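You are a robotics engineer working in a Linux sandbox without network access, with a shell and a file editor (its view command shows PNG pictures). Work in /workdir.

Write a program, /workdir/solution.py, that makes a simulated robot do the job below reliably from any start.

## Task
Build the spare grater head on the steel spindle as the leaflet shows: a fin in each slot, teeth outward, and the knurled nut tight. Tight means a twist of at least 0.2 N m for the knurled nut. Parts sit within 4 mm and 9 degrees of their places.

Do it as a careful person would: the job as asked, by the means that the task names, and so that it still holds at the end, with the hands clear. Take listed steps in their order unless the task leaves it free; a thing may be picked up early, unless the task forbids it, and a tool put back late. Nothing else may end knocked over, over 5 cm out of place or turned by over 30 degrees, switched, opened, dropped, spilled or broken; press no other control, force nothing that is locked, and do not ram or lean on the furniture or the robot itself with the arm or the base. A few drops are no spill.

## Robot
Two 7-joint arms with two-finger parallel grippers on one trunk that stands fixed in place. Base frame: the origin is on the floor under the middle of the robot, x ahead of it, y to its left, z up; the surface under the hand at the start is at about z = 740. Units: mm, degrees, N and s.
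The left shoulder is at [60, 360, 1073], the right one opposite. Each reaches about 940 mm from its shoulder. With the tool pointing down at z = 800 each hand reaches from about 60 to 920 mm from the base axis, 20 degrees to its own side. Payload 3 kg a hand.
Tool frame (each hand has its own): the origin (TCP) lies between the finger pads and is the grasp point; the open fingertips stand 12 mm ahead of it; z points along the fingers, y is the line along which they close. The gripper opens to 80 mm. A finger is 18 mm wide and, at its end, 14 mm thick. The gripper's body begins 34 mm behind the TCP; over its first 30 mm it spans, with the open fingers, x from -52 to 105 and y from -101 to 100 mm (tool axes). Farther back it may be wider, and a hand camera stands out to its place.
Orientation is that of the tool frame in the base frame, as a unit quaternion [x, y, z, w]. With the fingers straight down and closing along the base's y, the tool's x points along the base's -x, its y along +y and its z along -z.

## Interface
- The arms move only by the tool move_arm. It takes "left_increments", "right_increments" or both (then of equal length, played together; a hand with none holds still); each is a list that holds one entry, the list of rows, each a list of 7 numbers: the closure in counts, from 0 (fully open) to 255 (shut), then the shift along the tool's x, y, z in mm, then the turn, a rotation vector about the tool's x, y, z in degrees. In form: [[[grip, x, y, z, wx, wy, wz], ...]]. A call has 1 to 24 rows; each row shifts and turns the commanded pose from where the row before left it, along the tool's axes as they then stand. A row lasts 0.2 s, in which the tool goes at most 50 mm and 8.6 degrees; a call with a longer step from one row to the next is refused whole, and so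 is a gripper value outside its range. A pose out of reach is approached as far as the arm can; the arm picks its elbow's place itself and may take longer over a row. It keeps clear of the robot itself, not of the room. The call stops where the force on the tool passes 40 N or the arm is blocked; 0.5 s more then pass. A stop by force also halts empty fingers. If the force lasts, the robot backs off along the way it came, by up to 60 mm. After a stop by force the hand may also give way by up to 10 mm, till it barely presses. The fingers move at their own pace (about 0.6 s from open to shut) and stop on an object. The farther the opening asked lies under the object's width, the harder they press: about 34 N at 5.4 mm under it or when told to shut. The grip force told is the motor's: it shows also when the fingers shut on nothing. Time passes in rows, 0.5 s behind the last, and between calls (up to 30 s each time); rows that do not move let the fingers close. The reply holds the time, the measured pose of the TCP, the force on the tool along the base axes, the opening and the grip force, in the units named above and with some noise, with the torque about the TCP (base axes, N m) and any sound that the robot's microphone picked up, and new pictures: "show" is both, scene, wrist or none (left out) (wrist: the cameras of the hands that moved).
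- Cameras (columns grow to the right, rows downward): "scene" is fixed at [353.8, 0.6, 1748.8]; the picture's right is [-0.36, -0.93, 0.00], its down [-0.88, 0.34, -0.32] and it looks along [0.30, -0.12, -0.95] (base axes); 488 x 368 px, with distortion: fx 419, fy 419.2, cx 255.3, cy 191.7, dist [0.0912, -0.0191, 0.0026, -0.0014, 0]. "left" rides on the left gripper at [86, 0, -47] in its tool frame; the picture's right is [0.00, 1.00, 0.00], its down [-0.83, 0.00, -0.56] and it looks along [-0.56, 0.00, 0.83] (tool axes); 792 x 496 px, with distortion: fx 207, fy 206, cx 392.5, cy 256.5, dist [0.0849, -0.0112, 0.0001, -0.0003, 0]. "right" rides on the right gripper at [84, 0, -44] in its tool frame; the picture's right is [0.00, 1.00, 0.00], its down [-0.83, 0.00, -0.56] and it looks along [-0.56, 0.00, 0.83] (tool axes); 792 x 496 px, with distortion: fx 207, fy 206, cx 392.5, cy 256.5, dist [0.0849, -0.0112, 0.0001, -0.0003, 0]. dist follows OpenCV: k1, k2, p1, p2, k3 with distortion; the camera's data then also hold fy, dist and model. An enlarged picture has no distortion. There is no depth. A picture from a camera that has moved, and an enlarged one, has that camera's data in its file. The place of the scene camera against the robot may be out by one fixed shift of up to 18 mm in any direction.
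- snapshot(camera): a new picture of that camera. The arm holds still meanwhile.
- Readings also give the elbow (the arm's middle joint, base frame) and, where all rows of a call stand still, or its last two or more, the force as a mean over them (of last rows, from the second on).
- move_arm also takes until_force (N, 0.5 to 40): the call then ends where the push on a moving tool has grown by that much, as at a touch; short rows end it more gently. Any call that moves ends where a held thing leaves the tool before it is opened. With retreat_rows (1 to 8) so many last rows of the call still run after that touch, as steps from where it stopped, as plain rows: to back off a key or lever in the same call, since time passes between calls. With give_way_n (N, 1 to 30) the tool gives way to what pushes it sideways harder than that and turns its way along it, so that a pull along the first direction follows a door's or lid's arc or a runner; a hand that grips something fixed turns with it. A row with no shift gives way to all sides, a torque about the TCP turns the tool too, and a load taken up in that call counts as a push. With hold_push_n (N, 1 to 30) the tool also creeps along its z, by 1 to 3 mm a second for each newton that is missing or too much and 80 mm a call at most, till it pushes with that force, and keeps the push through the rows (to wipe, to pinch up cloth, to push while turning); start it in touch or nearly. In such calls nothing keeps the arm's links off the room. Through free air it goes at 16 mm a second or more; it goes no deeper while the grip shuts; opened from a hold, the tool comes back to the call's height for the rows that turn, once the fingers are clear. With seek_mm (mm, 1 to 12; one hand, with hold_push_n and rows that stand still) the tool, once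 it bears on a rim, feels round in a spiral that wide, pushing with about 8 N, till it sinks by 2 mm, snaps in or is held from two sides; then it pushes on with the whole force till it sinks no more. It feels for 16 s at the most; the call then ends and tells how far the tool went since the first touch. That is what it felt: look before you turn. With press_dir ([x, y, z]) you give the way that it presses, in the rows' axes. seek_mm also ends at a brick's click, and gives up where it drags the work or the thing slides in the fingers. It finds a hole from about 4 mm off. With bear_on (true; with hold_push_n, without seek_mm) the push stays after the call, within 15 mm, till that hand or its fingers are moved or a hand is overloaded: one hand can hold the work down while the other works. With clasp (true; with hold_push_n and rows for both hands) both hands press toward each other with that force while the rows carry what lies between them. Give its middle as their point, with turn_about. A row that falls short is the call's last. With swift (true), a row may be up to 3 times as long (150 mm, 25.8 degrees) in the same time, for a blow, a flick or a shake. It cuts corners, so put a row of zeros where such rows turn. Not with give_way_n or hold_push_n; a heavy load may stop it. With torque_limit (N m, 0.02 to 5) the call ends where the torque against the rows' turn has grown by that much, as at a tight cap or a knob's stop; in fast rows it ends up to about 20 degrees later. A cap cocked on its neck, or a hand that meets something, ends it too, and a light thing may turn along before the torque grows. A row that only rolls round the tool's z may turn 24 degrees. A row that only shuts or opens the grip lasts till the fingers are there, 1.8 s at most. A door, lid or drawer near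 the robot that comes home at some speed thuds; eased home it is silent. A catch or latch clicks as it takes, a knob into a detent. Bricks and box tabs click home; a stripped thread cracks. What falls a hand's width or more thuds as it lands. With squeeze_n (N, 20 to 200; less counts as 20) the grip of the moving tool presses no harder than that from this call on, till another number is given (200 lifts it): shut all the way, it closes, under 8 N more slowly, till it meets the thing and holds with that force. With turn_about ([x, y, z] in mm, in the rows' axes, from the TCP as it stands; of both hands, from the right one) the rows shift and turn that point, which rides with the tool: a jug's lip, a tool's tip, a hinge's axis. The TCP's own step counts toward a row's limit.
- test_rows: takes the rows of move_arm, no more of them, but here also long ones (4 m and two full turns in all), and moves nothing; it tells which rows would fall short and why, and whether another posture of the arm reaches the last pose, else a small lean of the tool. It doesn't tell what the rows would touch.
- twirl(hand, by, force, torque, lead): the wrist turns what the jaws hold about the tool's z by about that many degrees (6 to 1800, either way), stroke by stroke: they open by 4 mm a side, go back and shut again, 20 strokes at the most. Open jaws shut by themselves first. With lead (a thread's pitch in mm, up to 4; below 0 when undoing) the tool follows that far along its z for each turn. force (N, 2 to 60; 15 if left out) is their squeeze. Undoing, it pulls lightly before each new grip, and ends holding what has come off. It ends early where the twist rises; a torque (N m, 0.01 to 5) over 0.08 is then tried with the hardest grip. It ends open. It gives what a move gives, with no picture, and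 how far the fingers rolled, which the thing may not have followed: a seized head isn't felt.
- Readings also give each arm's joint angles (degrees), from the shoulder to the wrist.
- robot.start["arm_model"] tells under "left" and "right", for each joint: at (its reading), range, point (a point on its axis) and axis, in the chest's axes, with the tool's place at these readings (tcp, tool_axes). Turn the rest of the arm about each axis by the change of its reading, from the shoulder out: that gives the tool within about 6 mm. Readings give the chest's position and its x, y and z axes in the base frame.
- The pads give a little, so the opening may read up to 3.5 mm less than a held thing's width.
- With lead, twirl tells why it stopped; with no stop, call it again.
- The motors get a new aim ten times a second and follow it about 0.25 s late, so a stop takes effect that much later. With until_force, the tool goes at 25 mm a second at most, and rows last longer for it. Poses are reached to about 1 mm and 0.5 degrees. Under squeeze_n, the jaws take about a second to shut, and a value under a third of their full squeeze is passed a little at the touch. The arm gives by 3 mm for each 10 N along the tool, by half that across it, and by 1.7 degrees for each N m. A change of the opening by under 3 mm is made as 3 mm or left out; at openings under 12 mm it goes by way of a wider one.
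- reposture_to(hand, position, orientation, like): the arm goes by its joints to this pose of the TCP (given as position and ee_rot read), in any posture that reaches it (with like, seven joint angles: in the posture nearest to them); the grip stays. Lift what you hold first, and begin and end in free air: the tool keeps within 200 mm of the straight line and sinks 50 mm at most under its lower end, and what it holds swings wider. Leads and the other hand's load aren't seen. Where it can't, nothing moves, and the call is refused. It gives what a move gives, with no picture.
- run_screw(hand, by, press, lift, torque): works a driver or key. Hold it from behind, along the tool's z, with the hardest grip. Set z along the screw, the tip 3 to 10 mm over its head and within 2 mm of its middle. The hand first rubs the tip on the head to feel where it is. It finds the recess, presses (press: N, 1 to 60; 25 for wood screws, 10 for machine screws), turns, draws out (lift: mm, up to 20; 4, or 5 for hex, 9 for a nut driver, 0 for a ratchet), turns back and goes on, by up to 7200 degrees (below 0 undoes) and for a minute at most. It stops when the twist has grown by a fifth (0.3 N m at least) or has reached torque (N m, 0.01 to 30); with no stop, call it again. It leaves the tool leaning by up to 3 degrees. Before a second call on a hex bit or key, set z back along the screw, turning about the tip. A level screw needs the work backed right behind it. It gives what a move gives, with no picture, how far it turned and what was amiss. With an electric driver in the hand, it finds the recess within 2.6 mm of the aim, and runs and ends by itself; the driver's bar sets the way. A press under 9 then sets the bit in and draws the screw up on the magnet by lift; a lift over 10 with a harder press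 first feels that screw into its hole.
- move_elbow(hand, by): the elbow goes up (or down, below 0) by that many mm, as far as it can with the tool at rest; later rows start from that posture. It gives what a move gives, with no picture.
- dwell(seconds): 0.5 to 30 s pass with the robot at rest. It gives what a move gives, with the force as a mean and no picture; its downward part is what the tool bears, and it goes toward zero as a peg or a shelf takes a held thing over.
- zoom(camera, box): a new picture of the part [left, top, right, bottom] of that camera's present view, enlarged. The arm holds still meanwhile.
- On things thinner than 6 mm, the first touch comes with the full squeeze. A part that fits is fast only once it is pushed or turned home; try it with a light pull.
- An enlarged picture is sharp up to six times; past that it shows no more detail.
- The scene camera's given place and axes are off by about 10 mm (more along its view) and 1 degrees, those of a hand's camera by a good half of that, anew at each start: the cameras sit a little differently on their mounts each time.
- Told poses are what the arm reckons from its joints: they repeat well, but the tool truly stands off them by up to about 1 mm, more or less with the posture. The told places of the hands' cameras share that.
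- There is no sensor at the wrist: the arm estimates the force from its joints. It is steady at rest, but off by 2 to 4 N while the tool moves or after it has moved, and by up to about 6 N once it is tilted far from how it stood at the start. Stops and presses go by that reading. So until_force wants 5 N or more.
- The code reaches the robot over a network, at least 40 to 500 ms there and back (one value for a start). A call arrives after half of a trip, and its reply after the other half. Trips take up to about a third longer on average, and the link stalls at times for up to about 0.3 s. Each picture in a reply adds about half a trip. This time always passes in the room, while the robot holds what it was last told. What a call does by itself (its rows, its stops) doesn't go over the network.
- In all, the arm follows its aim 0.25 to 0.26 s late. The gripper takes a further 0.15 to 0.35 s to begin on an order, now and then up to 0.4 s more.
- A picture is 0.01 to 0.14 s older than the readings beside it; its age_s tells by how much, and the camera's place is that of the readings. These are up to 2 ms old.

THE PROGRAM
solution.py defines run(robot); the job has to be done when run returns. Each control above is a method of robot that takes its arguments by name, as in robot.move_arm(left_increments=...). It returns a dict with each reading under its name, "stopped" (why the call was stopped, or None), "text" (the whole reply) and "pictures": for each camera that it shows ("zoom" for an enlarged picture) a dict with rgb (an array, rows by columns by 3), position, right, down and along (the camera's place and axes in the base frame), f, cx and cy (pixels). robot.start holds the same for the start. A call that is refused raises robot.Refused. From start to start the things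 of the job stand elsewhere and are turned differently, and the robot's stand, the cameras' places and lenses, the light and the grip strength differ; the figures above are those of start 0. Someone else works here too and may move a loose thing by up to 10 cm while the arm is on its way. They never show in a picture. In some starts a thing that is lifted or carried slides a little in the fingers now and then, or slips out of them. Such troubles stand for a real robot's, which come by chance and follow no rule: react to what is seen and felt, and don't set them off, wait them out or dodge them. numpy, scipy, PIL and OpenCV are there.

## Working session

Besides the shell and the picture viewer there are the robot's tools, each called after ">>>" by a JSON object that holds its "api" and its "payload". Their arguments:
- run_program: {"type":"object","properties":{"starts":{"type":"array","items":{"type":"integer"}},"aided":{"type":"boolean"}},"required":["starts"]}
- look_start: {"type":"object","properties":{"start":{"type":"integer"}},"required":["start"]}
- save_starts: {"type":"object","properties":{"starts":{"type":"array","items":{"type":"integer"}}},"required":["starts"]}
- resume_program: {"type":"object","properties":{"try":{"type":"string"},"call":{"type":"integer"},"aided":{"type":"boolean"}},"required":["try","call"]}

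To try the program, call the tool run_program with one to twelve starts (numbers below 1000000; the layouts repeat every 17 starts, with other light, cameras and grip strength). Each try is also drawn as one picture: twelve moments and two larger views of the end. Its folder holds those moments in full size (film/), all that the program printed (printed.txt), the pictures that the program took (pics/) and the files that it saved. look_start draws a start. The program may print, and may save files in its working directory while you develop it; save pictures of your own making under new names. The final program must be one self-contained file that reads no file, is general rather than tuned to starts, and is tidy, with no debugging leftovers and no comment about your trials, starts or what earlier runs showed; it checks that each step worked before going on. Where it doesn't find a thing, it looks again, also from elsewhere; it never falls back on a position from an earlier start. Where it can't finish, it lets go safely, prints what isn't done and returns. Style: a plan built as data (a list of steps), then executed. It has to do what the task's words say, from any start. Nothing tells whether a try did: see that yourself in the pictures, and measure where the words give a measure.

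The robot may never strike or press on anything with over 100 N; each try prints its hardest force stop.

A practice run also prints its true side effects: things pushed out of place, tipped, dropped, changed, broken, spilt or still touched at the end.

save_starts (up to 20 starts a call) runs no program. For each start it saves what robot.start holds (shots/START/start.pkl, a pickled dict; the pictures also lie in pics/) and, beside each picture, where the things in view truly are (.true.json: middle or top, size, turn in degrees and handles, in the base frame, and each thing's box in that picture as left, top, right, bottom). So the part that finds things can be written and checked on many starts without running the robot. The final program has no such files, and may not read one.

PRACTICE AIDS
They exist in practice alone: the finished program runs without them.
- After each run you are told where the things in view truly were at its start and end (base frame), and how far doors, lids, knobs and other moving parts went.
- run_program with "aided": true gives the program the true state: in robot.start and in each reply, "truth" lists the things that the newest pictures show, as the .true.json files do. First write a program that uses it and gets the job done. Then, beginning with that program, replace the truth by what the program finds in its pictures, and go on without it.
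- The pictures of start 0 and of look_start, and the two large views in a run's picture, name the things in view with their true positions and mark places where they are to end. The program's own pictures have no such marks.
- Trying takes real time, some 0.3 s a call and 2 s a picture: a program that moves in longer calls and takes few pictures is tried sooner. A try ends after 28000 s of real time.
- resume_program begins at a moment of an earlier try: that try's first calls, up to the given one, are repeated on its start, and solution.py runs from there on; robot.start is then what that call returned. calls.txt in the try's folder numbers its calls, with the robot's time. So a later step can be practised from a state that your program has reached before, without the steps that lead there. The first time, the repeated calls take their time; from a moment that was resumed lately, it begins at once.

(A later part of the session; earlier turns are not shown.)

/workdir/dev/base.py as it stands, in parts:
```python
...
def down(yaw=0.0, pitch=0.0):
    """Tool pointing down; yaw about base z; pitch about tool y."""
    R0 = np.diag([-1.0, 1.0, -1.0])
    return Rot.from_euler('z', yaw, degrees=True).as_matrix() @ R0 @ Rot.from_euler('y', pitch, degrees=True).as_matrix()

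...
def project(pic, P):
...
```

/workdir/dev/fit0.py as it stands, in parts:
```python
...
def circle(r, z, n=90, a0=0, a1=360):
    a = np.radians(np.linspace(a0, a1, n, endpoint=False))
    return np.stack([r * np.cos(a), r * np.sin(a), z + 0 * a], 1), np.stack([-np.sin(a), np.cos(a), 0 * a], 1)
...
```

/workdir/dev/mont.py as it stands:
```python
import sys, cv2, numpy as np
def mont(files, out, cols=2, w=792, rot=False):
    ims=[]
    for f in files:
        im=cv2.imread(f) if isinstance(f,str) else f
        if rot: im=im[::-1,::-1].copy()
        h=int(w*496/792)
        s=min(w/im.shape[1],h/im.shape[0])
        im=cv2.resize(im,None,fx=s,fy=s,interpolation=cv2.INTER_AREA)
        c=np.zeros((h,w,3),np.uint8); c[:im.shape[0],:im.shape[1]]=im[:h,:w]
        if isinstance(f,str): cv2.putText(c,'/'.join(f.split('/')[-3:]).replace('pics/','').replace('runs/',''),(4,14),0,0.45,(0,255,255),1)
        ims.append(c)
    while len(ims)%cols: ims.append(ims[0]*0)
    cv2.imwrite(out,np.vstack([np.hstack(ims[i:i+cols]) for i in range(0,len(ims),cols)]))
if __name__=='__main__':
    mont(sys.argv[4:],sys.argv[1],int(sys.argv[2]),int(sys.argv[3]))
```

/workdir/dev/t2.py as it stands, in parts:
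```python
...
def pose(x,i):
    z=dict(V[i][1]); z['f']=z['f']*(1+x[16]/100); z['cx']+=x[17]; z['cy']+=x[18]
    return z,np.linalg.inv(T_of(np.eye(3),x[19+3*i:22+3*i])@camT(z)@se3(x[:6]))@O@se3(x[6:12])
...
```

View /workdir/tmp/m.png

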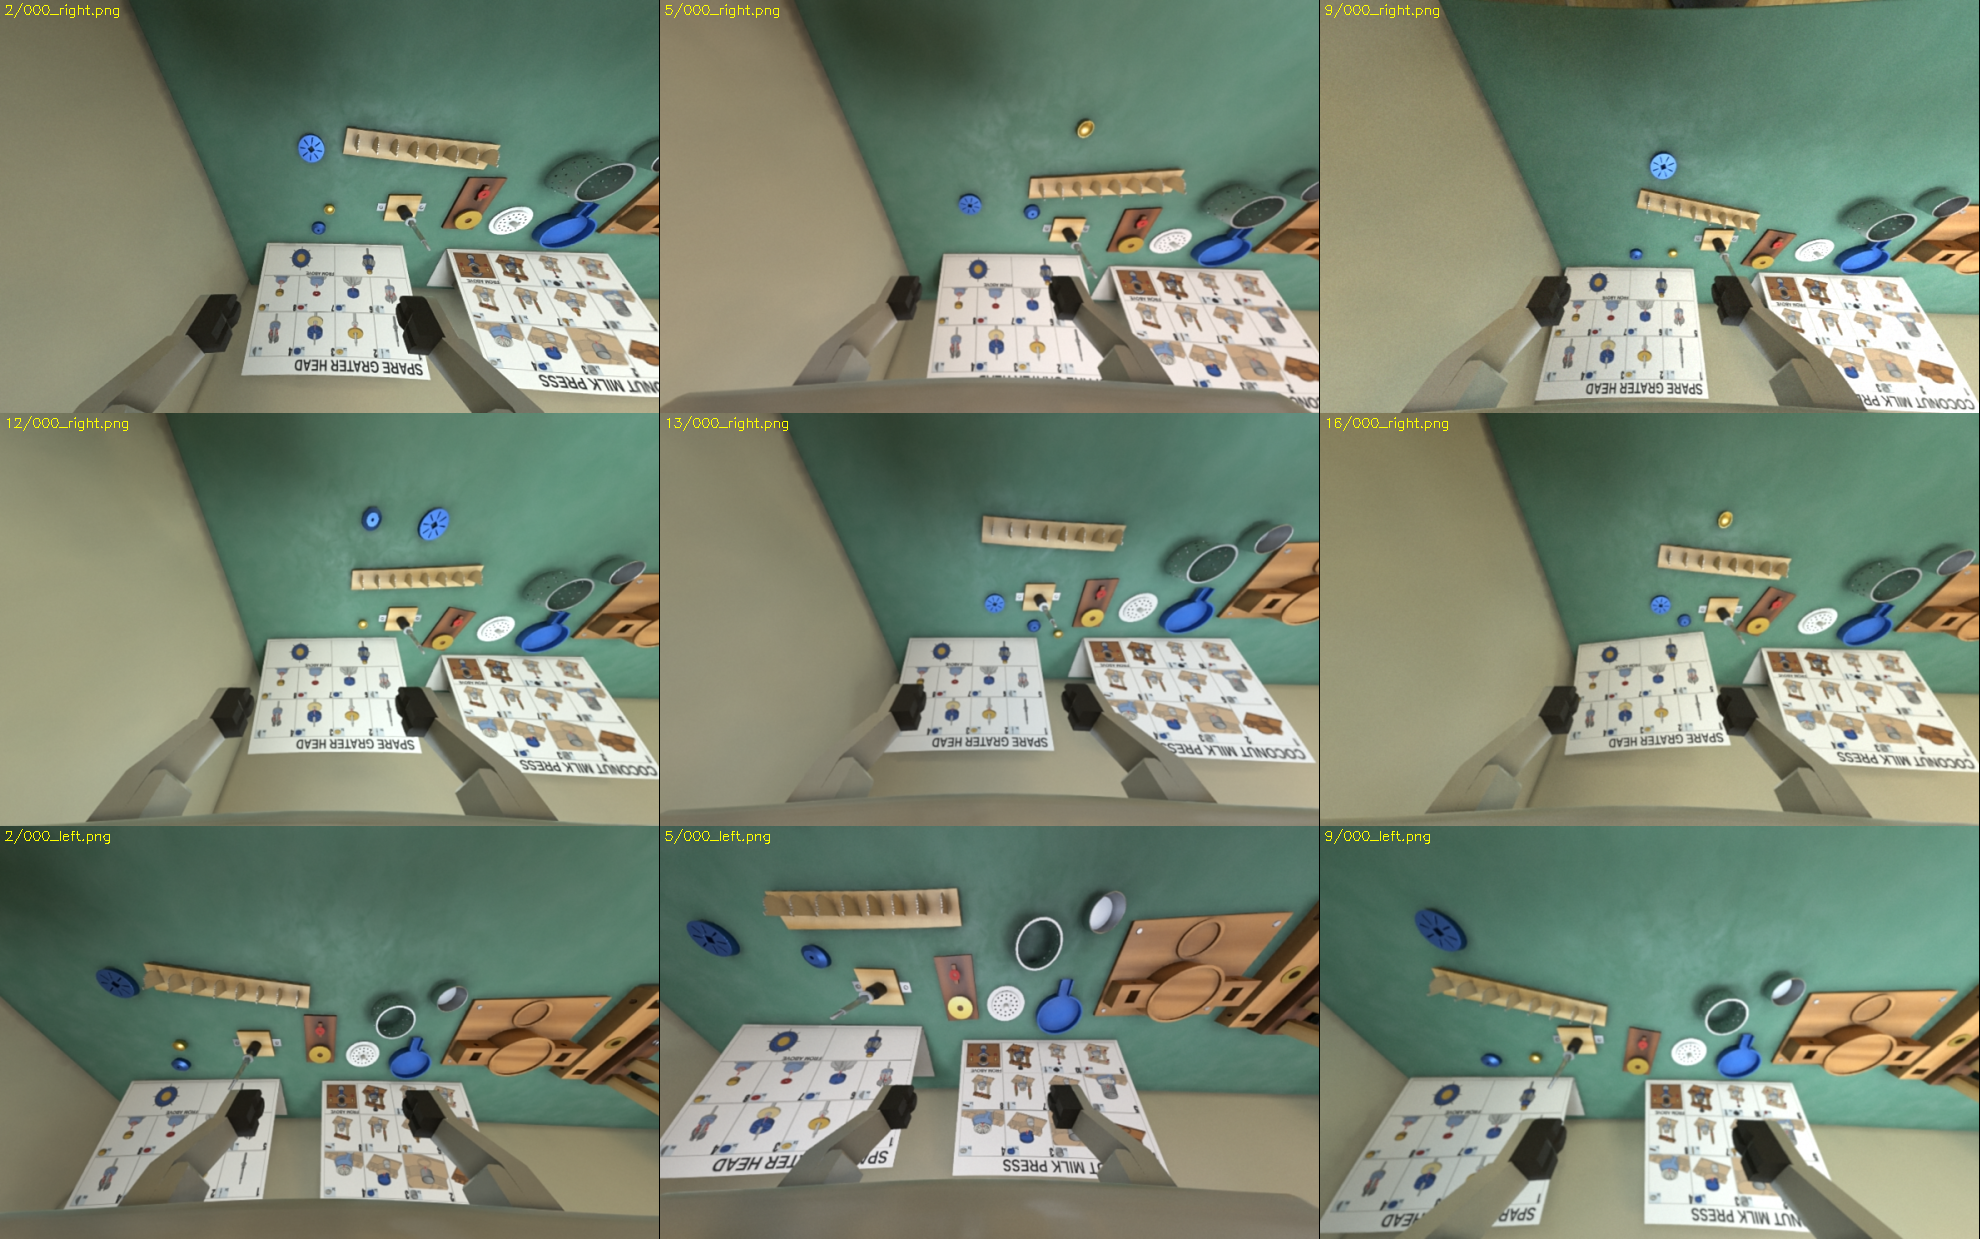

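```bash
cd /workdir; df -h . | tail -1; du -sh runs; cat dev/t2.py | head -70; python3 - <<'EOF'
import pickle, numpy as np
L=pickle.load(open('runs/005_start0/log.pkl','rb'))
for n,z,last,r in L:
    print(n, z['f'], z['cx'], z['cy'], z['position'], z['along'], last.get('right_opening'), last['right_ee_rot'], z.keys() if n=='hub0' else '')
EOF
```

```text
/dev/vda        252G  1.9G   80G   3% /
424M	runs
import sys; sys.path.insert(0,'dev')
from fit0 import *
from mont import mont
LOG=pickle.load(open('runs/005_start0/log.pkl','rb'))
V=[l for l in LOG if l[0].startswith('hub')]
O=T_of(rz(-175),[469.6,-90.6,753.6]); g=[27.8,1.24,23.7,5.6]
x=np.r_[-1.38,.85,-17.4,0,.16,-.45,np.zeros(6),g,0,0,0,np.zeros(3*len(V))]
def pose(x,i):
    z=dict(V[i][1]); z['f']=z['f']*(1+x[16]/100); z['cx']+=x[17]; z['cy']+=x[18]
    return z,np.linalg.inv(T_of(np.eye(3),x[19+3*i:22+3*i])@camT(z)@se3(x[:6]))@O@se3(x[6:12])
for L in (6,4,3,3):
    M=[match(*pose(x,i),*hubmodel(x[12:16]),L) for i in range(len(V))]
    def f(x):
        P=hubmodel(x[12:16])[0]
        return np.r_[np.concatenate([((proj(*pose(x,i),P)-q)*n).sum(1) for i,(q,n,st) in enumerate(M)]),x[19:]*3,x[16:19]*100]
    s=least_squares(f,x,loss='soft_l1',f_scale=.5); x=s.x
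print('X',x[:6],'O',vec(O@se3(x[6:12])),'g',x[12:19],np.median(abs(s.fun))); print(x[19:].reshape(-1,3).T)
for i in range(len(V)):
    z,Tco=pose(x,i); P,T=hubmodel(x[12:16]); q,n,st=match(z,Tco,P,T,3)
    s=least_squares(lambda y:((proj(z,Tco@se3(y),P)-q)*n).sum(1),np.zeros(6),loss='soft_l1',f_scale=.5)
    print(i,s.x,np.median(abs(s.fun)),np.median(s.fun[:120]))
# rectified top view
ims=[]
for i in (5,7,0,4):
    z,Tco=pose(x,i); xs,ys=np.meshgrid(np.arange(792)/24-3,np.arange(496)/24-10)
    uv=proj(z,Tco,np.stack([xs.ravel(),ys.ravel(),0*xs.ravel()],1)).reshape(496,792,2).astype(np.float32)
    im=cv2.remap(z['rgb'][:,:,::-1].copy(),uv[...,0],uv[...,1],cv2.INTER_CUBIC); im=(255*(im/255.)**.6).astype(np.uint8)
    for a in range(0,30):
        for b in range(-9,10): cv2.circle(im,((a+3)*24,(b+10)*24),2 if a%5==0 and b%5==0 else 1,(0,255,255),-1)
    ims.append(im)
mont(ims,'tmp/a.png')
hub0 1170.7 395.9 263.2 [385.4 -91.4 878.8] [ 5.623e-01 -8.000e-04 -8.270e-01] 79.9 [0.0, 1.0, 0.0, 0.0] dict_keys(['position', 'right', 'down', 'along', 'f', 'cx', 'cy', 'age_s', 'rgb'])
hub1 1157.7 401.2 265.8 [427.9 -18.7 878.5] [ 0.2803 -0.4876 -0.8269] 79.9 [0.501, 0.866, 0.001, 0.001] 
hub2 1170.7 395.9 263.2 [ 427.7 -163.6  879.1] [ 0.2805  0.4842 -0.8288] 79.9 [-0.5, 0.866, -0.001, 0.0] 
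hub3 1170.7 395.9 257.6 [ 510.8 -163.1  878.9] [-0.2755  0.4837 -0.8308] 79.9 [0.865, -0.502, 0.003, 0.0] 
hub4 1157.7 395.9 254.7 [553.4 -91.3 878.5] [-0.5606  0.0036 -0.8281] 79.9 [1.0, -0.002, 0.001, -0.002] 
hub5 1170.7 401.2 257.6 [482.2 -91.4 903.6] [-8.820e-02 -3.000e-04 -9.962e-01] 79.9 [0.968, -0.002, 0.252, 0.0] 
hub6 1255.1 392.9 708.0 [ 469.6 -134.5  918.7] [ 0.0012  0.5733 -0.8193] 79.9 [-0.706, 0.708, 0.004, 0.006] 
hub7 1157.7 395.9 260.3 [456.5 -91.4 903.5] [ 0.0888 -0.0013 -0.996 ] 79.9 [0.001, 0.968, 0.0, -0.251] 
hub8 1256.4 401.9 258.0 [346.3 -91.1 936.4] [ 0.5602  0.0028 -0.8284] 79.9 [0.0, 1.0, 0.002, -0.001] 
hub9 1077.0 403.2 50.9 [370.1 -91.  853.4] [ 0.56    0.0022 -0.8285] 79.9 [0.0, 1.0, 0.002, -0.001] 
hub10 1268.5 401.7 815.6 [434.8 -91.6 951.3] [ 0.5603  0.0025 -0.8283] 79.9 [0.0, 1.0, 0.002, -0.001] 
hub11 877.8 401.9 -73.2 [371.4 -91.1 822.8] [ 0.5603  0.0022 -0.8283] 79.9 [0.0, 1.0, 0.002, -0.001] 
fingA0 1280.1 -297.7 -296.9 [371.5 -91.2 822.8] [ 0.5603  0.0022 -0.8283] 79.9 [0.0, 1.0, 0.002, -0.001] 
fingB0 1280.1 1105.3 -302.1 [371.5 -91.2 822.8] [ 0.5603  0.0022 -0.8283] 79.9 [0.0, 1.0, 0.002, -0.001] 
fingA128 1282.8 9.3 -297.2 [371.5 -91.2 822.8] [ 0.5603  0.0021 -0.8283] 40.0 [0.0, 1.0, 0.002, -0.001] 
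fingB128 1286.2 797.9 -298.4 [371.5 -91.2 822.8] [ 0.5603  0.0022 -0.8283] 40.0 [0.0, 1.0, 0.002, -0.001] 
fingA230 1270.0 264.5 -287.7 [371.5 -91.2 822.8] [ 0.5603  0.0022 -0.8283] 7.9 [0.0, 1.0, 0.002, -0.001] 
fingA255 1268.5 324.4 -287.8 [371.5 -91.2 822.8] [ 0.5603  0.0022 -0.8283] 0.0 [0.0, 1.0, 0.002, -0.001] 
fin0 891.6 395.7 -64.0 [ 582.3 -303.   835.5] [ 0.0201  0.6422 -0.7662] 79.6 [-0.695, 0.717, 0.035, 0.036] 
fin1 967.3 398.1 -82.5 [ 532.2 -290.9  850.8] [ 0.287   0.4935 -0.821 ] 79.6 [-0.501, 0.866, 0.001, 0.006] 
fin2 961.7 395.7 -85.0 [ 638.6 -290.8  850.1] [-0.2847  0.4982 -0.819 ] 79.6 [0.866, -0.5, -0.005, -0.005] 
fin3 988.6 398.1 -0.0 [ 486.2 -198.6  859.2] [ 0.5733 -0.0027 -0.8194] 79.6 [0.001, 1.0, 0.0, 0.007] 
fin4 994.6 400.4 -6.5 [ 685.6 -198.8  859.8] [-0.5725 -0.0022 -0.8199] 79.6 [1.0, -0.001, -0.006, 0.001] 
nut0 1262.6 401.7 46.0 [ 715.2 -291.2  825.5] [ 0.7069  0.0029 -0.7073] 79.6 [-0.001, 0.996, 0.002, 0.094] 
nut1 1252.3 392.9 480.2 [ 770.8 -342.7  859. ] [ 0.4889  0.4901 -0.7216] 79.6 [-0.381, 0.921, 0.033, 0.078] 
nut2 1262.6 401.7 -67.9 [ 746.2 -215.7  825.7] [ 0.4566 -0.4548 -0.7646] 79.6 [0.381, 0.923, -0.02, 0.048] 
sq0 1262.6 401.7 40.2 [581.1 -45.9 884.7] [ 0.8197  0.0055 -0.5728] 79.6 [-0.002, 0.983, 0.002, 0.181] 
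tip0 1282.8 401.6 -572.0 [581.2 -45.9 884.7] [ 0.8196  0.0054 -0.5728] 79.6 [-0.002, 0.983, 0.002, 0.181] 
sq1 1262.6 401.7 40.2 [ 626.1 -154.   884.3] [ 0.5784  0.5825 -0.5711] 79.6 [-0.378, 0.908, 0.07, 0.168] 
tip1 1272.9 404.5 -565.7 [ 626.1 -154.   884.4] [ 0.5784  0.5825 -0.5711] 79.6 [-0.378, 0.908, 0.07, 0.168] 
sq2 1262.6 401.7 34.1 [ 735.3 -199.1  885.2] [-0.0009  0.816  -0.5781] 79.6 [0.696, -0.695, -0.125, -0.126] 
tip2 1283.6 401.8 -583.8 [ 735.3 -199.1  885.3] [-0.0009  0.816  -0.5781] 79.6 [0.696, -0.695, -0.125, -0.126] 
sq3 1262.2 461.3 82.5 [615.4  32.  884.6] [ 0.715  -0.4033 -0.5711] 79.6 [0.25, 0.951, -0.046, 0.176] 
tip3 1202.0 482.3 -515.6 [615.5  31.9 884.6] [ 0.7149 -0.4034 -0.5711] 79.6 [0.25, 0.951, -0.046, 0.176] 
cap0 1253.0 398.7 462.2 [691.7  74.3 892.6] [ 0.7084 -0.4096 -0.5748] 79.6 [-0.134, 0.991, -0.002, 0.002] 
cap1 1261.8 395.9 469.9 [767.1 137.7 892.6] [ 0.2788 -0.7718 -0.5715] 79.6 [-0.134, 0.991, -0.002, 0.002] 
cap2 1266.2 258.7 602.0 [800.2  99.1 975.3] [-0.0666 -0.6183 -0.7831] 79.6 [-0.134, 0.991, -0.002, 0.002] 
plate0 1212.1 361.6 739.7 [780.1 142.3 919.1] [-0.0445 -0.6426 -0.7649] 79.6 [-0.134, 0.991, -0.002, 0.002] 
washer0 1280.1 952.5 786.0 [780.1 142.3 919.1] [-0.0445 -0.6426 -0.765 ] 79.6 [-0.134, 0.991, -0.002, 0.002] 
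plate1 1275.3 683.2 616.2 [850.3 103.2 918. ] [-0.5375 -0.3711 -0.7573] 79.6 [-0.134, 0.991, -0.002, 0.002] 
washer1 1256.4 848.2 240.0 [850.3 103.2 918.2] [-0.5375 -0.3711 -0.7573] 79.6 [-0.134, 0.991, -0.002, 0.002] 
plate2 1257.5 676.5 306.3 [852.2  23.7 926.3] [-0.5493  0.182  -0.8156] 79.6 [-0.134, 0.991, -0.002, 0.002] 
washer2 1262.6 431.4 27.9 [852.2  23.8 926.4] [-0.5493  0.182  -0.8156] 79.6 [-0.134, 0.991, -0.002, 0.002] 
plate3 1257.5 537.8 191.7 [815.7 -11.  932.9] [-0.2928  0.4195 -0.8592] 79.6 [-0.134, 0.991, -0.002, 0.002] 
washer3 1263.4 152.2 76.5 [815.7 -11.1 932.9] [-0.2927  0.4196 -0.8592] 79.6 [-0.134, 0.991, -0.002, 0.002] 
plate4 1266.2 550.9 9.6 [789.3  53.5 951.7] [-0.1107 -0.0238 -0.9936] 79.6 [-0.134, 0.991, -0.002, 0.002] 
washer4 1267.8 119.2 -168.6 [789.3  53.5 951.8] [-0.1107 -0.0237 -0.9936] 79.6 [-0.134, 0.991, -0.002, 0.002] 
plate5 1094.2 216.7 431.7 [726.9 169.3 872.5] [ 0.2475 -0.7153 -0.6536] 79.6 [-0.134, 0.991, -0.002, 0.002] 
washer5 1281.3 855.0 764.6 [726.9 169.3 872.6] [ 0.2475 -0.7152 -0.6537] 79.6 [-0.134, 0.991, -0.002, 0.002] 
plate6 1027.2 503.5 512.7 [821.3 162.7 867.1] [-0.315  -0.7262 -0.6111] 79.6 [-0.134, 0.991, -0.002, 0.002] 
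washer6 1265.8 1057.6 397.2 [821.3 162.7 867.2] [-0.315  -0.7262 -0.6111] 79.6 [-0.134, 0.991, -0.002, 0.002] 
```

```bash
mkdir -p /workdir/dev/src; cd /workdir; cat > dev/src/a_geometry.py <<'EOF'
"""Builds the spare grater head on the steel spindle, guided by the two hand cameras.

Lengths are in mm and angles in degrees.  A tool pose is [x, y, z, yaw, lean]: at yaw 0 the
camera is on the robot's side of the fingers, and a positive lean raises the camera.
"""
from dataclasses import dataclass, field
from itertools import product

import cv2
import numpy as np
from scipy.optimize import least_squares
from scipy.spatial.transform import Rotation


class Trouble(Exception):
    """Something did not go as planned; the step may be tried again."""


# ---------------------------------------------------------------- geometry

def frame(place=(0, 0, 0), yaw=0.0, pitch=0.0):
    T = np.eye(4)
    cy, sy, cp, sp = (f(np.radians(a)) for a in (yaw, pitch) for f in (np.cos, np.sin))
    T[:3, :3] = [[cy * cp, -sy, cy * sp], [sy * cp, cy, sy * sp], [-sp, 0, cp]]
    T[:3, 3] = place
    return T


def frame_of(axes, place):
    u, _, vt = np.linalg.svd(axes)
    T = frame(place)
    T[:3, :3] = u @ vt
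    return T


def nudge(step):
    """The frame of a shift followed by a rotation vector."""
    T = frame(step[:3])
    T[:3, :3] = cv2.Rodrigues(np.radians(step[3:6]))[0]
    return T


def inverse(T):
    return np.linalg.inv(T)


def carry(T, points):
    return np.asarray(points, float) @ T[:3, :3].T + T[:3, 3]


def tool_frame(pose):
    return frame(pose[:3], pose[3], 180 + pose[4])


def yaw_of(T):
    return np.degrees(np.arctan2(-T[0, 1], T[1, 1]))


def heading(yaw):
    return frame(yaw=yaw)[:3, 0]


def bearing(vector):
    return np.degrees(np.arctan2(vector[1], vector[0]))


def wrap(angle, period=360.0):
    return (angle + period / 2) % period - period / 2


def raised(pose, by):
    return pose + [0, 0, by, 0, 0]


def pose_for(point, in_tool, yaw, lean):
    """The tool pose that brings a point of the tool frame to a point of the room."""
    return np.r_[point - carry(tool_frame([0, 0, 0, yaw, lean]), in_tool), yaw, lean]


EOF
cat > dev/src/b_hand.py <<'EOF'
# ---------------------------------------------------------------- cameras and arms

def camera_frame(picture):
    return frame_of(np.stack([picture[k] for k in ('right', 'down', 'along')], 1), picture['position'])


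class Lens:
    def __init__(self, picture):
        self.size = np.array(picture['rgb'].shape[1::-1])
        self.focal = np.array([picture['f'], picture.get('fy', picture['f'])])
        self.centre = np.array([picture['cx'], picture['cy']])
        self.distortion = np.array(picture.get('dist', np.zeros(5)), float)

    def pixels(self, points):
        """Where points of the camera frame show; points behind the camera land far outside."""
        xy = points[..., :2] / np.maximum(points[..., 2:], 1e-3)
        if self.distortion.any():
            k1, k2, p1, p2, _ = self.distortion
            x, y = xy[..., 0], xy[..., 1]
            r2 = np.minimum(x * x + y * y, 5.0)
            scale = 1 + k1 * r2 + k2 * r2 * r2 + 2 * (p1 * y + p2 * x)
            xy = np.stack([x * scale + p2 * r2, y * scale + p1 * r2], -1)
        return xy * self.focal + self.centre

    def rays(self, pixels):
        xy = (pixels - self.centre) / self.focal
        for _ in range(12):
            rays = np.concatenate([xy, np.ones_like(xy[..., :1])], -1)
            xy = xy + 0.8 * (pixels - self.pixels(rays)) / self.focal
        return rays

    def inside(self, pixels, border=0):
        return ((pixels >= border) & (pixels <= self.size - 1 - border)).all(-1)


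class View:
    """A picture of a hand camera, with the place of the tool when it was taken."""

    def __init__(self, hand, picture):
        self.hand = hand
        self.rgb = picture['rgb']
        self.lens = Lens(picture)
        self.tool = camera_frame(picture) @ inverse(hand.told_mount)
        self.opening = hand.opening
        self.shade = cv2.GaussianBlur(np.sqrt(self.rgb.astype(np.float32) * 255), (0, 0), 1.1)

    @property
    def camera(self):
        return self.tool @ self.hand.mount

    def pixels(self, points):
        return self.lens.pixels(carry(inverse(self.camera), points))

    def on_level(self, pixels, z):
        """Where the lines of sight through these pixels meet a level plane."""
        rays = self.lens.rays(np.asarray(pixels, float)) @ self.camera[:3, :3].T
        eye = self.camera[:3, 3]
        return eye + rays * (z - eye[2]) / np.minimum(rays[..., 2:], -1e-3)


class Hand:
    ROW_SHIFT, ROW_TURN, MOST_ROWS = 45.0, 8.0, 24

    def __init__(self, robot, side):
        self.robot, self.side = robot, side
        self.reading = robot.start
        picture = robot.start['pictures'].get(side) or robot.snapshot(camera=side)['pictures'][side]
        self.lens = Lens(picture)
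        self.told_mount = inverse(self.tool) @ camera_frame(picture)
        self.mount = self.told_mount
        self.shoulder = np.add(robot.start['chest position'], robot.start['arm_model'][side]['point'][0])
        self.grip = 0
        self.pose = np.zeros(5)
        self.resync()

    @property
    def tool(self):
        return frame_of(Rotation.from_quat(self.reading[self.side + '_ee_rot']).as_matrix(),
                        self.reading[self.side + '_position'])

    @property
    def opening(self):
        return self.reading[self.side + '_opening']

    def resync(self):
        """Takes the measured pose as the commanded one, as the robot does after a stop."""
        self.aim = self.tool
        yaw = self.pose[3] + wrap(yaw_of(self.aim) - self.pose[3])
        along = self.aim[:3, 2]
        lean = np.degrees(np.arctan2(-along @ heading(yaw), -along[2]))
        self.pose = np.r_[self.aim[:3, 3], yaw, lean]

    def rows(self, frames):
        steps = [inverse(a) @ b for a, b in zip([self.aim] + frames, frames)]
        return [[self.grip, *map(float, T[:3, 3]),
                 *map(float, Rotation.from_matrix(T[:3, :3]).as_rotvec(degrees=True))] for T in steps]

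    def send(self, rows, **options):
        self.reading = self.robot.move_arm(**{self.side + '_increments': [rows]}, **options)
        return not self.reading['stopped']

    def move(self, goal, shift=ROW_SHIFT, **options):
        """Goes straight to a pose.  Tells whether it got there without a stop."""
        goal = np.array(goal, float)
        span = goal - self.pose
        count = max(np.linalg.norm(span[:3]) / shift, np.linalg.norm(span[3:]) / self.ROW_TURN, 1)
        frames = [tool_frame(p) for p in np.linspace(self.pose, goal, int(np.ceil(count)) + 1)[1:]]
        start = self.pose
        for first in range(0, len(frames), self.MOST_ROWS):
            batch = frames[first:first + self.MOST_ROWS]
            free = self.send(self.rows(batch), **options)
            self.aim = batch[-1]
            self.pose = start + span * (first + len(batch)) / len(frames)
            miss = inverse(self.aim) @ self.tool
            if not free or np.linalg.norm(miss[:3, 3]) > 3 or np.trace(miss[:3, :3]) < 2.998:
                self.resync()
                return False
        return True

    def go(self, goal, **options):
        if not self.move(goal, **options):
            raise Trouble(f'the {self.side} arm was held up: {self.reading["stopped"] or "out of reach"}')

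    def jaws(self, opening):
        self.grip = int(round(255 * (1 - opening / 80)))
        self.send([[self.grip, 0, 0, 0, 0, 0, 0]])

    def snapshot(self):
        return View(self, self.robot.snapshot(camera=self.side)['pictures'][self.side])

    def zoom(self, points):
        """An enlarged picture that holds these points of the room."""
        pixels = self.lens.pixels(carry(inverse(self.tool @ self.mount), points))
        low, high = pixels.min(0), pixels.max(0)
        size = self.lens.size * np.clip(((high - low + 6) / self.lens.size).max(), 1 / 6, 0.9)
        corner = np.clip((low + high - size) / 2, 0, self.lens.size - 1 - size)
        box = [int(v) for v in (*corner, *(corner + size))]
        return View(self, self.robot.zoom(camera=self.side, box=box)['pictures']['zoom'])


EOF
cat > dev/rec.py <<'EOF'

# ---- dev only: records every view
import pickle
REC = []
def keep(tag, v, **kw):
    ok, buf = cv2.imencode('.png', v.rgb)
    L = v.lens
    REC.append(dict(tag=tag, side=v.hand.side, png=buf, tool=v.tool, opening=v.opening, told_mount=v.hand.told_mount, mount=v.hand.mount,
                    f=L.focal, c=L.centre, dist=L.distortion, **kw))
    return v
def dump():
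    pickle.dump(REC, open('rec.pkl', 'wb'))
EOF
cat > dev/collect.py <<'EOF'

def ball(c, r):
    return np.array(c, float) + r * np.vstack([np.eye(3), -np.eye(3)])

def run(robot):
    R, L = Hand(robot, 'right'), Hand(robot, 'left')
    T = {}
    def note(reply):
        for t in reply['truth']:
            k = t['name'] if t['name'] != 'toothed fin' else ('fin', tuple(t['centre']))
            T[k] = t
    note(robot.start)
    park = {'right': np.array([380, -330, 1100, 0, 0.]), 'left': np.array([380, 330, 1100, 0, 0.])}
    def snap(h, tag):
        r = robot.snapshot(camera=h.side); note(r); keep(tag, View(h, r['pictures'][h.side]))
    for h in (R, L):
        h.go(park[h.side])
        for w in (80, 24):
            h.jaws(w)
            keep(f'pads{w}', h.zoom(carry(h.tool, [[x, y, z] for x in (-14, 14) for y in (-w / 2 - 22, w / 2 + 22) for z in (-14, 18)])))
        h.jaws(80)
    for h, poses in ((R, ([520, -260, 1080, 0, 20], [760, -220, 1080, 120, 25])), (L, ([520, 120, 1080, 0, 20], [760, 120, 1080, -120, 25]))):
        for p in poses:
            h.go(p); snap(h, 'survey')
        h.go(park[h.side])
    S = np.array(T['steel spindle']['centre'], float); S[2] = 752
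    for h in (L, R):
        az = bearing(S - h.shoulder)
        for dy, lean, elev in ((-65, 0, 50), (0, -8, 42), (65, 0, 50), (10, 15, 72)):
            yaw = az + dy
            eye = S - heading(yaw) * 265 / np.tan(np.radians(elev)) + [0, 0, 265]
            if not h.move(pose_for(eye, h.mount[:3, 3], yaw, lean)): print('short', h.side, dy)
            keep('foot', h.zoom(S + [[x, y, z] for x in (-48, 48) for y in (-48, 48) for z in (-12, 20)]))
            if dy in (-65, 65): keep('tip', h.zoom(ball(S + [0, 0, 130], 22)))
        h.go(park[h.side])
    def hover(h, name, tag, r, yaw, lean, height, back):
        if name not in T: print('missing', name); return
        c = np.array(T[name]['centre'], float)
        p = np.r_[c - heading(yaw) * back + [0, 0, height], yaw, lean]
        h.move(np.r_[h.pose[:2], 1000, h.pose[3:]]); h.move(np.r_[p[:2], 1000, p[3:]]); 
        if not h.move(p): print('short', name)
        keep(tag, h.zoom(ball(c, r)), truth=T[name])
    for name, tag, r in (('slotted hub', 'hub', 36), ('nose cap', 'cap', 28), ('knurled nut', 'nut', 22)):
        if name in T:
            az = bearing(np.array(T[name]['centre']) - R.shoulder)
            hover(R, name, tag, r, az, -10, 190, 90)
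    fins = sorted([k for k in T if k[0] == 'fin'], key=lambda k: k[1][1])
    for k in (fins[0], fins[len(fins) // 2]):
        hover(R, k, 'fin', 38, T[k]['yaw'] % 360 - 180, 0, 160, 90)
        c = np.array(T[k]['centre'], float); yaw = T[k]['yaw'] % 360 - 180
        R.go(np.r_[c - heading(yaw) * 7 + [0, 0, 160], yaw, 0]) if abs(c[0] - S[0]) > 75 else None
        if abs(c[0] - S[0]) > 120:
            R.jaws(16); R.go(np.r_[c - heading(yaw) * 7 + [0, 0, 50], yaw, 0], until_force=8)
            keep('finlow', R.zoom(ball(c, 34)), truth=T[k]); R.jaws(80)
    R.move(np.r_[R.pose[:2], 1000, R.pose[3:]]); R.go(park['right'])
    for name, tag, r in (('brass back plate', 'plate', 38), ('fibre washer', 'washer', 18)):
        hover(L, name, tag, r, -20, -10, 180, 90)
    L.go(park['left'])
    REC.append(dict(tag='truth', T=T)); dump()
EOF
cat dev/src/a_geometry.py dev/src/b_hand.py dev/rec.py dev/collect.py > solution.py; python3 -c "
import sys; sys.path.insert(0,'.')
import solution as s, numpy as np
exec(open('dev/base.py').read().split('class Arm')[0])
print(np.abs(s.tool_frame([0,0,0,30,20])[:3,:3]-down(30,20)).max())
import pickle
d=pickle.load(open('shots/0/start.pkl','rb')); print(d['pictures']['right'].keys())
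class Rb: start=d
h=s.Hand(Rb,'right'); print(h.pose,h.told_mount,h.shoulder)
p=d['pictures']['right']; P=np.array([[700,-100,740.],[400,300,740]]); v=s.View(h,p); print(v.pixels(P)); print(v.on_level(v.pixels(P),740))
exec(open('dev/base.py').read().split('def project')[1].join(['def project','']).split('def truth')[0]); print(project(p,P))
"
```

```text
1.1102230246251565e-16
dict_keys(['position', 'right', 'down', 'along', 'f', 'cx', 'cy', 'fy', 'dist', 'model', 'age_s', 'rgb'])
[ 623.2 -310.1 1055.2    0.     0. ] [[ 3.47270123e-04 -8.27000753e-01 -5.62200707e-01  8.34000000e+01]
 [ 9.99999297e-01  9.24610350e-04 -7.42410266e-04  2.00000000e-01]
 [ 1.13379044e-03 -5.62200053e-01  8.27000492e-01 -4.44000000e+01]
 [ 0.00000000e+00  0.00000000e+00  0.00000000e+00  1.00000000e+00]] [  60.  -360.3 1073. ]
[[ 507.79711226  218.57884023]
 [1053.31931226  -85.34355906]]
[[ 700. -100.  740.]
 [ 400.  300.  740.]]
[[507.78930979 218.5748422 ]
 [818.37167827  36.10629421]]
```

>>> {"api": "run_program", "payload": {"starts": [0,9], "aided": true}}

```text
start 0: the program crashed; ended at 132 s after 85 calls; force stops 0; side effects: none; picture: runs/012_start0/film.png
truly, at the start (base frame, mm): brass back plate middle [775.0, 92.0, 760.0], turned 1.0 degrees; slotted hub middle [469.0, -91.0, 747.0], turned -175.0 degrees; toothed fin middle [596.0, 67.0, 772.0], turned 178.0 degrees; toothed fin middle [595.0, 29.0, 772.0], turned 178.0 degrees; toothed fin middle [593.0, -9.0, 772.0], turned 178.0 degrees; toothed fin middle [591.0, -47.0, 772.0], turned 178.0 degrees; toothed fin middle [590.0, -85.0, 772.0], turned 178.0 degrees; toothed fin middle [588.0, -123.0, 772.0], turned 178.0 degrees; toothed fin middle [587.0, -161.0, 772.0], turned 178.0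 degrees; toothed fin middle [585.0, -199.0, 772.0], turned 178.0 degrees; nose cap middle [817.0, 2.0, 749.0], turned -125.0 degrees; fibre washer middle [700.0, 91.0, 759.0], turned 1.0 degrees; knurled nut middle [821.0, -291.0, 750.0], turned -31.0 degrees; steel spindle middle [735.0, -45.0, 825.0], turned -90.0 degrees; fin holder middle [597.0, -66.0, 747.0], turned -92.0 degrees; perforated sleeve middle [645.0, 285.0, 769.0], turned 0.0 degrees
truly, at the end (base frame, mm): brass back plate middle [775.0, 92.0, 760.0], turned 1.0 degrees; slotted hub middle [469.0, -91.0, 747.0], turned -175.0 degrees; toothed fin middle [596.0, 67.0, 772.0], turned 178.0 degrees; toothed fin middle [595.0, 29.0, 772.0], turned 178.0 degrees; toothed fin middle [593.0, -9.0, 772.0], turned 178.0 degrees; toothed fin middle [591.0, -47.0, 772.0], turned 178.0 degrees; toothed fin middle [590.0, -85.0, 772.0], turned 178.0 degrees; toothed fin middle [588.0, -123.0, 772.0], turned 178.0 degrees; toothed fin middle [587.0, -161.0, 772.0], turned 178.0 degrees; toothed fin middle [585.0, -199.0, 772.0], turned 178.0 degrees; nose cap middle [817.0, 2.0, 749.0], turned -125.0 degrees; fibre washer middle [700.0, 91.0, 759.0], turned 1.0 degrees; knurled nut middle [821.0, -291.0, 750.0], turned -31.0 degrees; steel cup middle [605.0, 395.0, 757.0], turned 0.0 degrees; perforated sleeve middle [645.0, 285.0, 769.0], turned 0.0 degrees
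short left 10
Traceback (most recent call last):
  File "solution.py", line 289, in run
    L.go(park['left'])
    ~~~~^^^^^^^^^^^^^^
  File "solution.py", line 201, in go
    raise Trouble(f'the {self.side} arm was held up: {self.reading["stopped"] or "out of reach"}')
<run_path>.Trouble: the left arm was held up: out of reach

start 9: the program ran to its end; ended at 113 s after 81 calls; force stops 0; side effects: none; picture: runs/012_start9/film.png
truly, at the start (base frame, mm): brass back plate middle [862.0, 104.0, 760.0], turned -11.0 degrees; slotted hub middle [564.0, -212.0, 747.0], turned -70.0 degrees; toothed fin middle [704.0, 15.0, 772.0], turned 167.0 degrees; toothed fin middle [695.0, -22.0, 772.0], turned 167.0 degrees; toothed fin middle [686.0, -59.0, 772.0], turned 167.0 degrees; toothed fin middle [678.0, -96.0, 772.0], turned 167.0 degrees; toothed fin middle [669.0, -133.0, 772.0], turned 167.0 degrees; toothed fin middle [661.0, -170.0, 772.0], turned 167.0 degrees; toothed fin middle [652.0, -207.0, 772.0], turned 167.0 degrees; toothed fin middle [644.0, -244.0, 772.0], turned 167.0 degrees; nose cap middle [850.0, -280.0, 749.0], turned -51.0 degrees; fibre washer middle [788.0, 118.0, 759.0], turned -11.0 degrees; knurled nut middle [840.0, -166.0, 750.0], turned -159.0 degrees; perforated sleeve middle [695.0, 285.0, 769.0], turned 0.0 degrees; steel spindle middle [785.0, -45.0, 825.0], turned -90.0 degrees; fin holder middle [680.0, -116.0, 747.0], turned -103.0 degrees
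truly, at the end (base frame, mm): brass back plate middle [862.0, 104.0, 760.0], turned -11.0 degrees; slotted hub middle [564.0, -212.0, 747.0], turned -70.0 degrees; toothed fin middle [704.0, 15.0, 772.0], turned 167.0 degrees; toothed fin middle [695.0, -22.0, 772.0], turned 167.0 degrees; toothed fin middle [686.0, -59.0, 772.0], turned 167.0 degrees; toothed fin middle [678.0, -96.0, 772.0], turned 167.0 degrees; toothed fin middle [669.0, -133.0, 772.0], turned 167.0 degrees; toothed fin middle [661.0, -170.0, 772.0], turned 167.0 degrees; toothed fin middle [652.0, -207.0, 772.0], turned 167.0 degrees; toothed fin middle [644.0, -244.0, 772.0], turned 167.0 degrees; nose cap middle [850.0, -280.0, 749.0], turned -51.0 degrees; fibre washer middle [788.0, 118.0, 759.0], turned -11.0 degrees; knurled nut middle [840.0, -166.0, 750.0], turned -159.0 degrees; steel cup middle [655.0, 395.0, 757.0], turned 0.0 degrees
short left 10
short right 10
```

```bash
cd /workdir; ls runs
```

```text
002_start0
003_start0
004_start0
005_start0
006_start0
007_start0
008_start0
009_start1
010_start1
011_start1
012_start0
012_start9
```

```bash
cd /workdir; tail -8 runs/012_start0/calls.txt; ls runs/012_start0 runs/012_start0/pics | head -40; cat > dev/lib.py <<'EOF'
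import sys, pickle, glob, numpy as np, cv2, importlib.util, os
sys.path.insert(0, '/workdir/dev')
from mont import mont
np.set_printoptions(precision=2, suppress=True, linewidth=170)
def load_src():
    g = {}
    for f in sorted(glob.glob('/workdir/dev/src/*.py')):
        exec(compile(open(f).read(), f, 'exec'), g)
    return g
import types
_m = types.ModuleType('sol'); sys.modules['sol'] = _m
for _f in sorted(glob.glob('/workdir/dev/src/*.py')):
    exec(compile(open(_f).read(), _f, 'exec'), _m.__dict__)
S = _m
globals().update({k: v for k, v in _m.__dict__.items() if not k.startswith('__')})
class FakeHand:
    pass
def views(run, use_mount=False):
    REC = pickle.load(open(f'{run}/rec.pkl', 'rb')); hands = {}; out = []; T = None
    for r in REC:
        if 'png' not in r:
            if r['tag'] == 'truth': T = r['T']
            continue
        if r['side'] not in hands:
            h = hands[r['side']] = FakeHand(); h.side = r['side']; h.told_mount = r['told_mount']; h.mount = r['told_mount']
        h = hands[r['side']]; h.opening = r['opening']
        if use_mount: h.mount = r['mount']
        C = r['tool'] @ h.told_mount
        pic = dict(rgb=cv2.imdecode(r['png'], 1), position=C[:3, 3], right=C[:3, 0], down=C[:3, 1], along=C[:3, 2], f=r['f'][0], fy=r['f'][1], cx=r['c'][0], cy=r['c'][1], dist=r['dist'])
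        v = S.View(h, pic); v.tag = r['tag']; v.rec = r; out.append(v)
    return out, hands, T
def bgr(v): return v.rgb[:, :, ::-1].copy()
def dots(im, uv, col=(0, 0, 255), r=1):
    for u, v in uv:
        if abs(u) < 5000 and abs(v) < 5000: cv2.circle(im, (int(round(u * 4)), int(round(v * 4))), int(4 * r), col, -1, cv2.LINE_AA, 2)
    return im
def label(im, t):
    im = np.ascontiguousarray(im); cv2.putText(im, t, (4, 22), 0, 0.75, (0, 255, 255), 2); return im
EOF
python3 - <<'EOF'
import sys; sys.path.insert(0,'dev')
from lib import *
V,H,T=views('runs/012_start9')
mont([label(bgr(v)[::-1,::-1],v.tag+' '+v.hand.side) for v in V],'tmp/m.png',5,400)
EOF
```

```text
78 121.9 s move_arm
79 123.8 s move_arm
80 123.9 s zoom
81 125.2 s move_arm
82 127.1 s move_arm
83 128.9 s move_arm
84 129.1 s zoom
85 131.6 s move_arm
runs/012_start0:
calls.txt
film
film.png
pics
printed.txt
solution.py

runs/012_start0/pics:
000_left.json
000_left.png
000_right.json
000_right.png
000_scene.json
000_scene.png
003_zoom.json
003_zoom.png
005_zoom.json
005_zoom.png
010_zoom.json
010_zoom.png
013_zoom.json
013_zoom.png
016_right.json
016_right.png
019_right.json
019_right.png
023_left.json
023_left.png
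025_left.json
025_left.png
029_zoom.json
029_zoom.png
030_zoom.json
030_zoom.png
033_zoom.json
033_zoom.png
035_zoom.json
035_zoom.png
036_zoom.json
```

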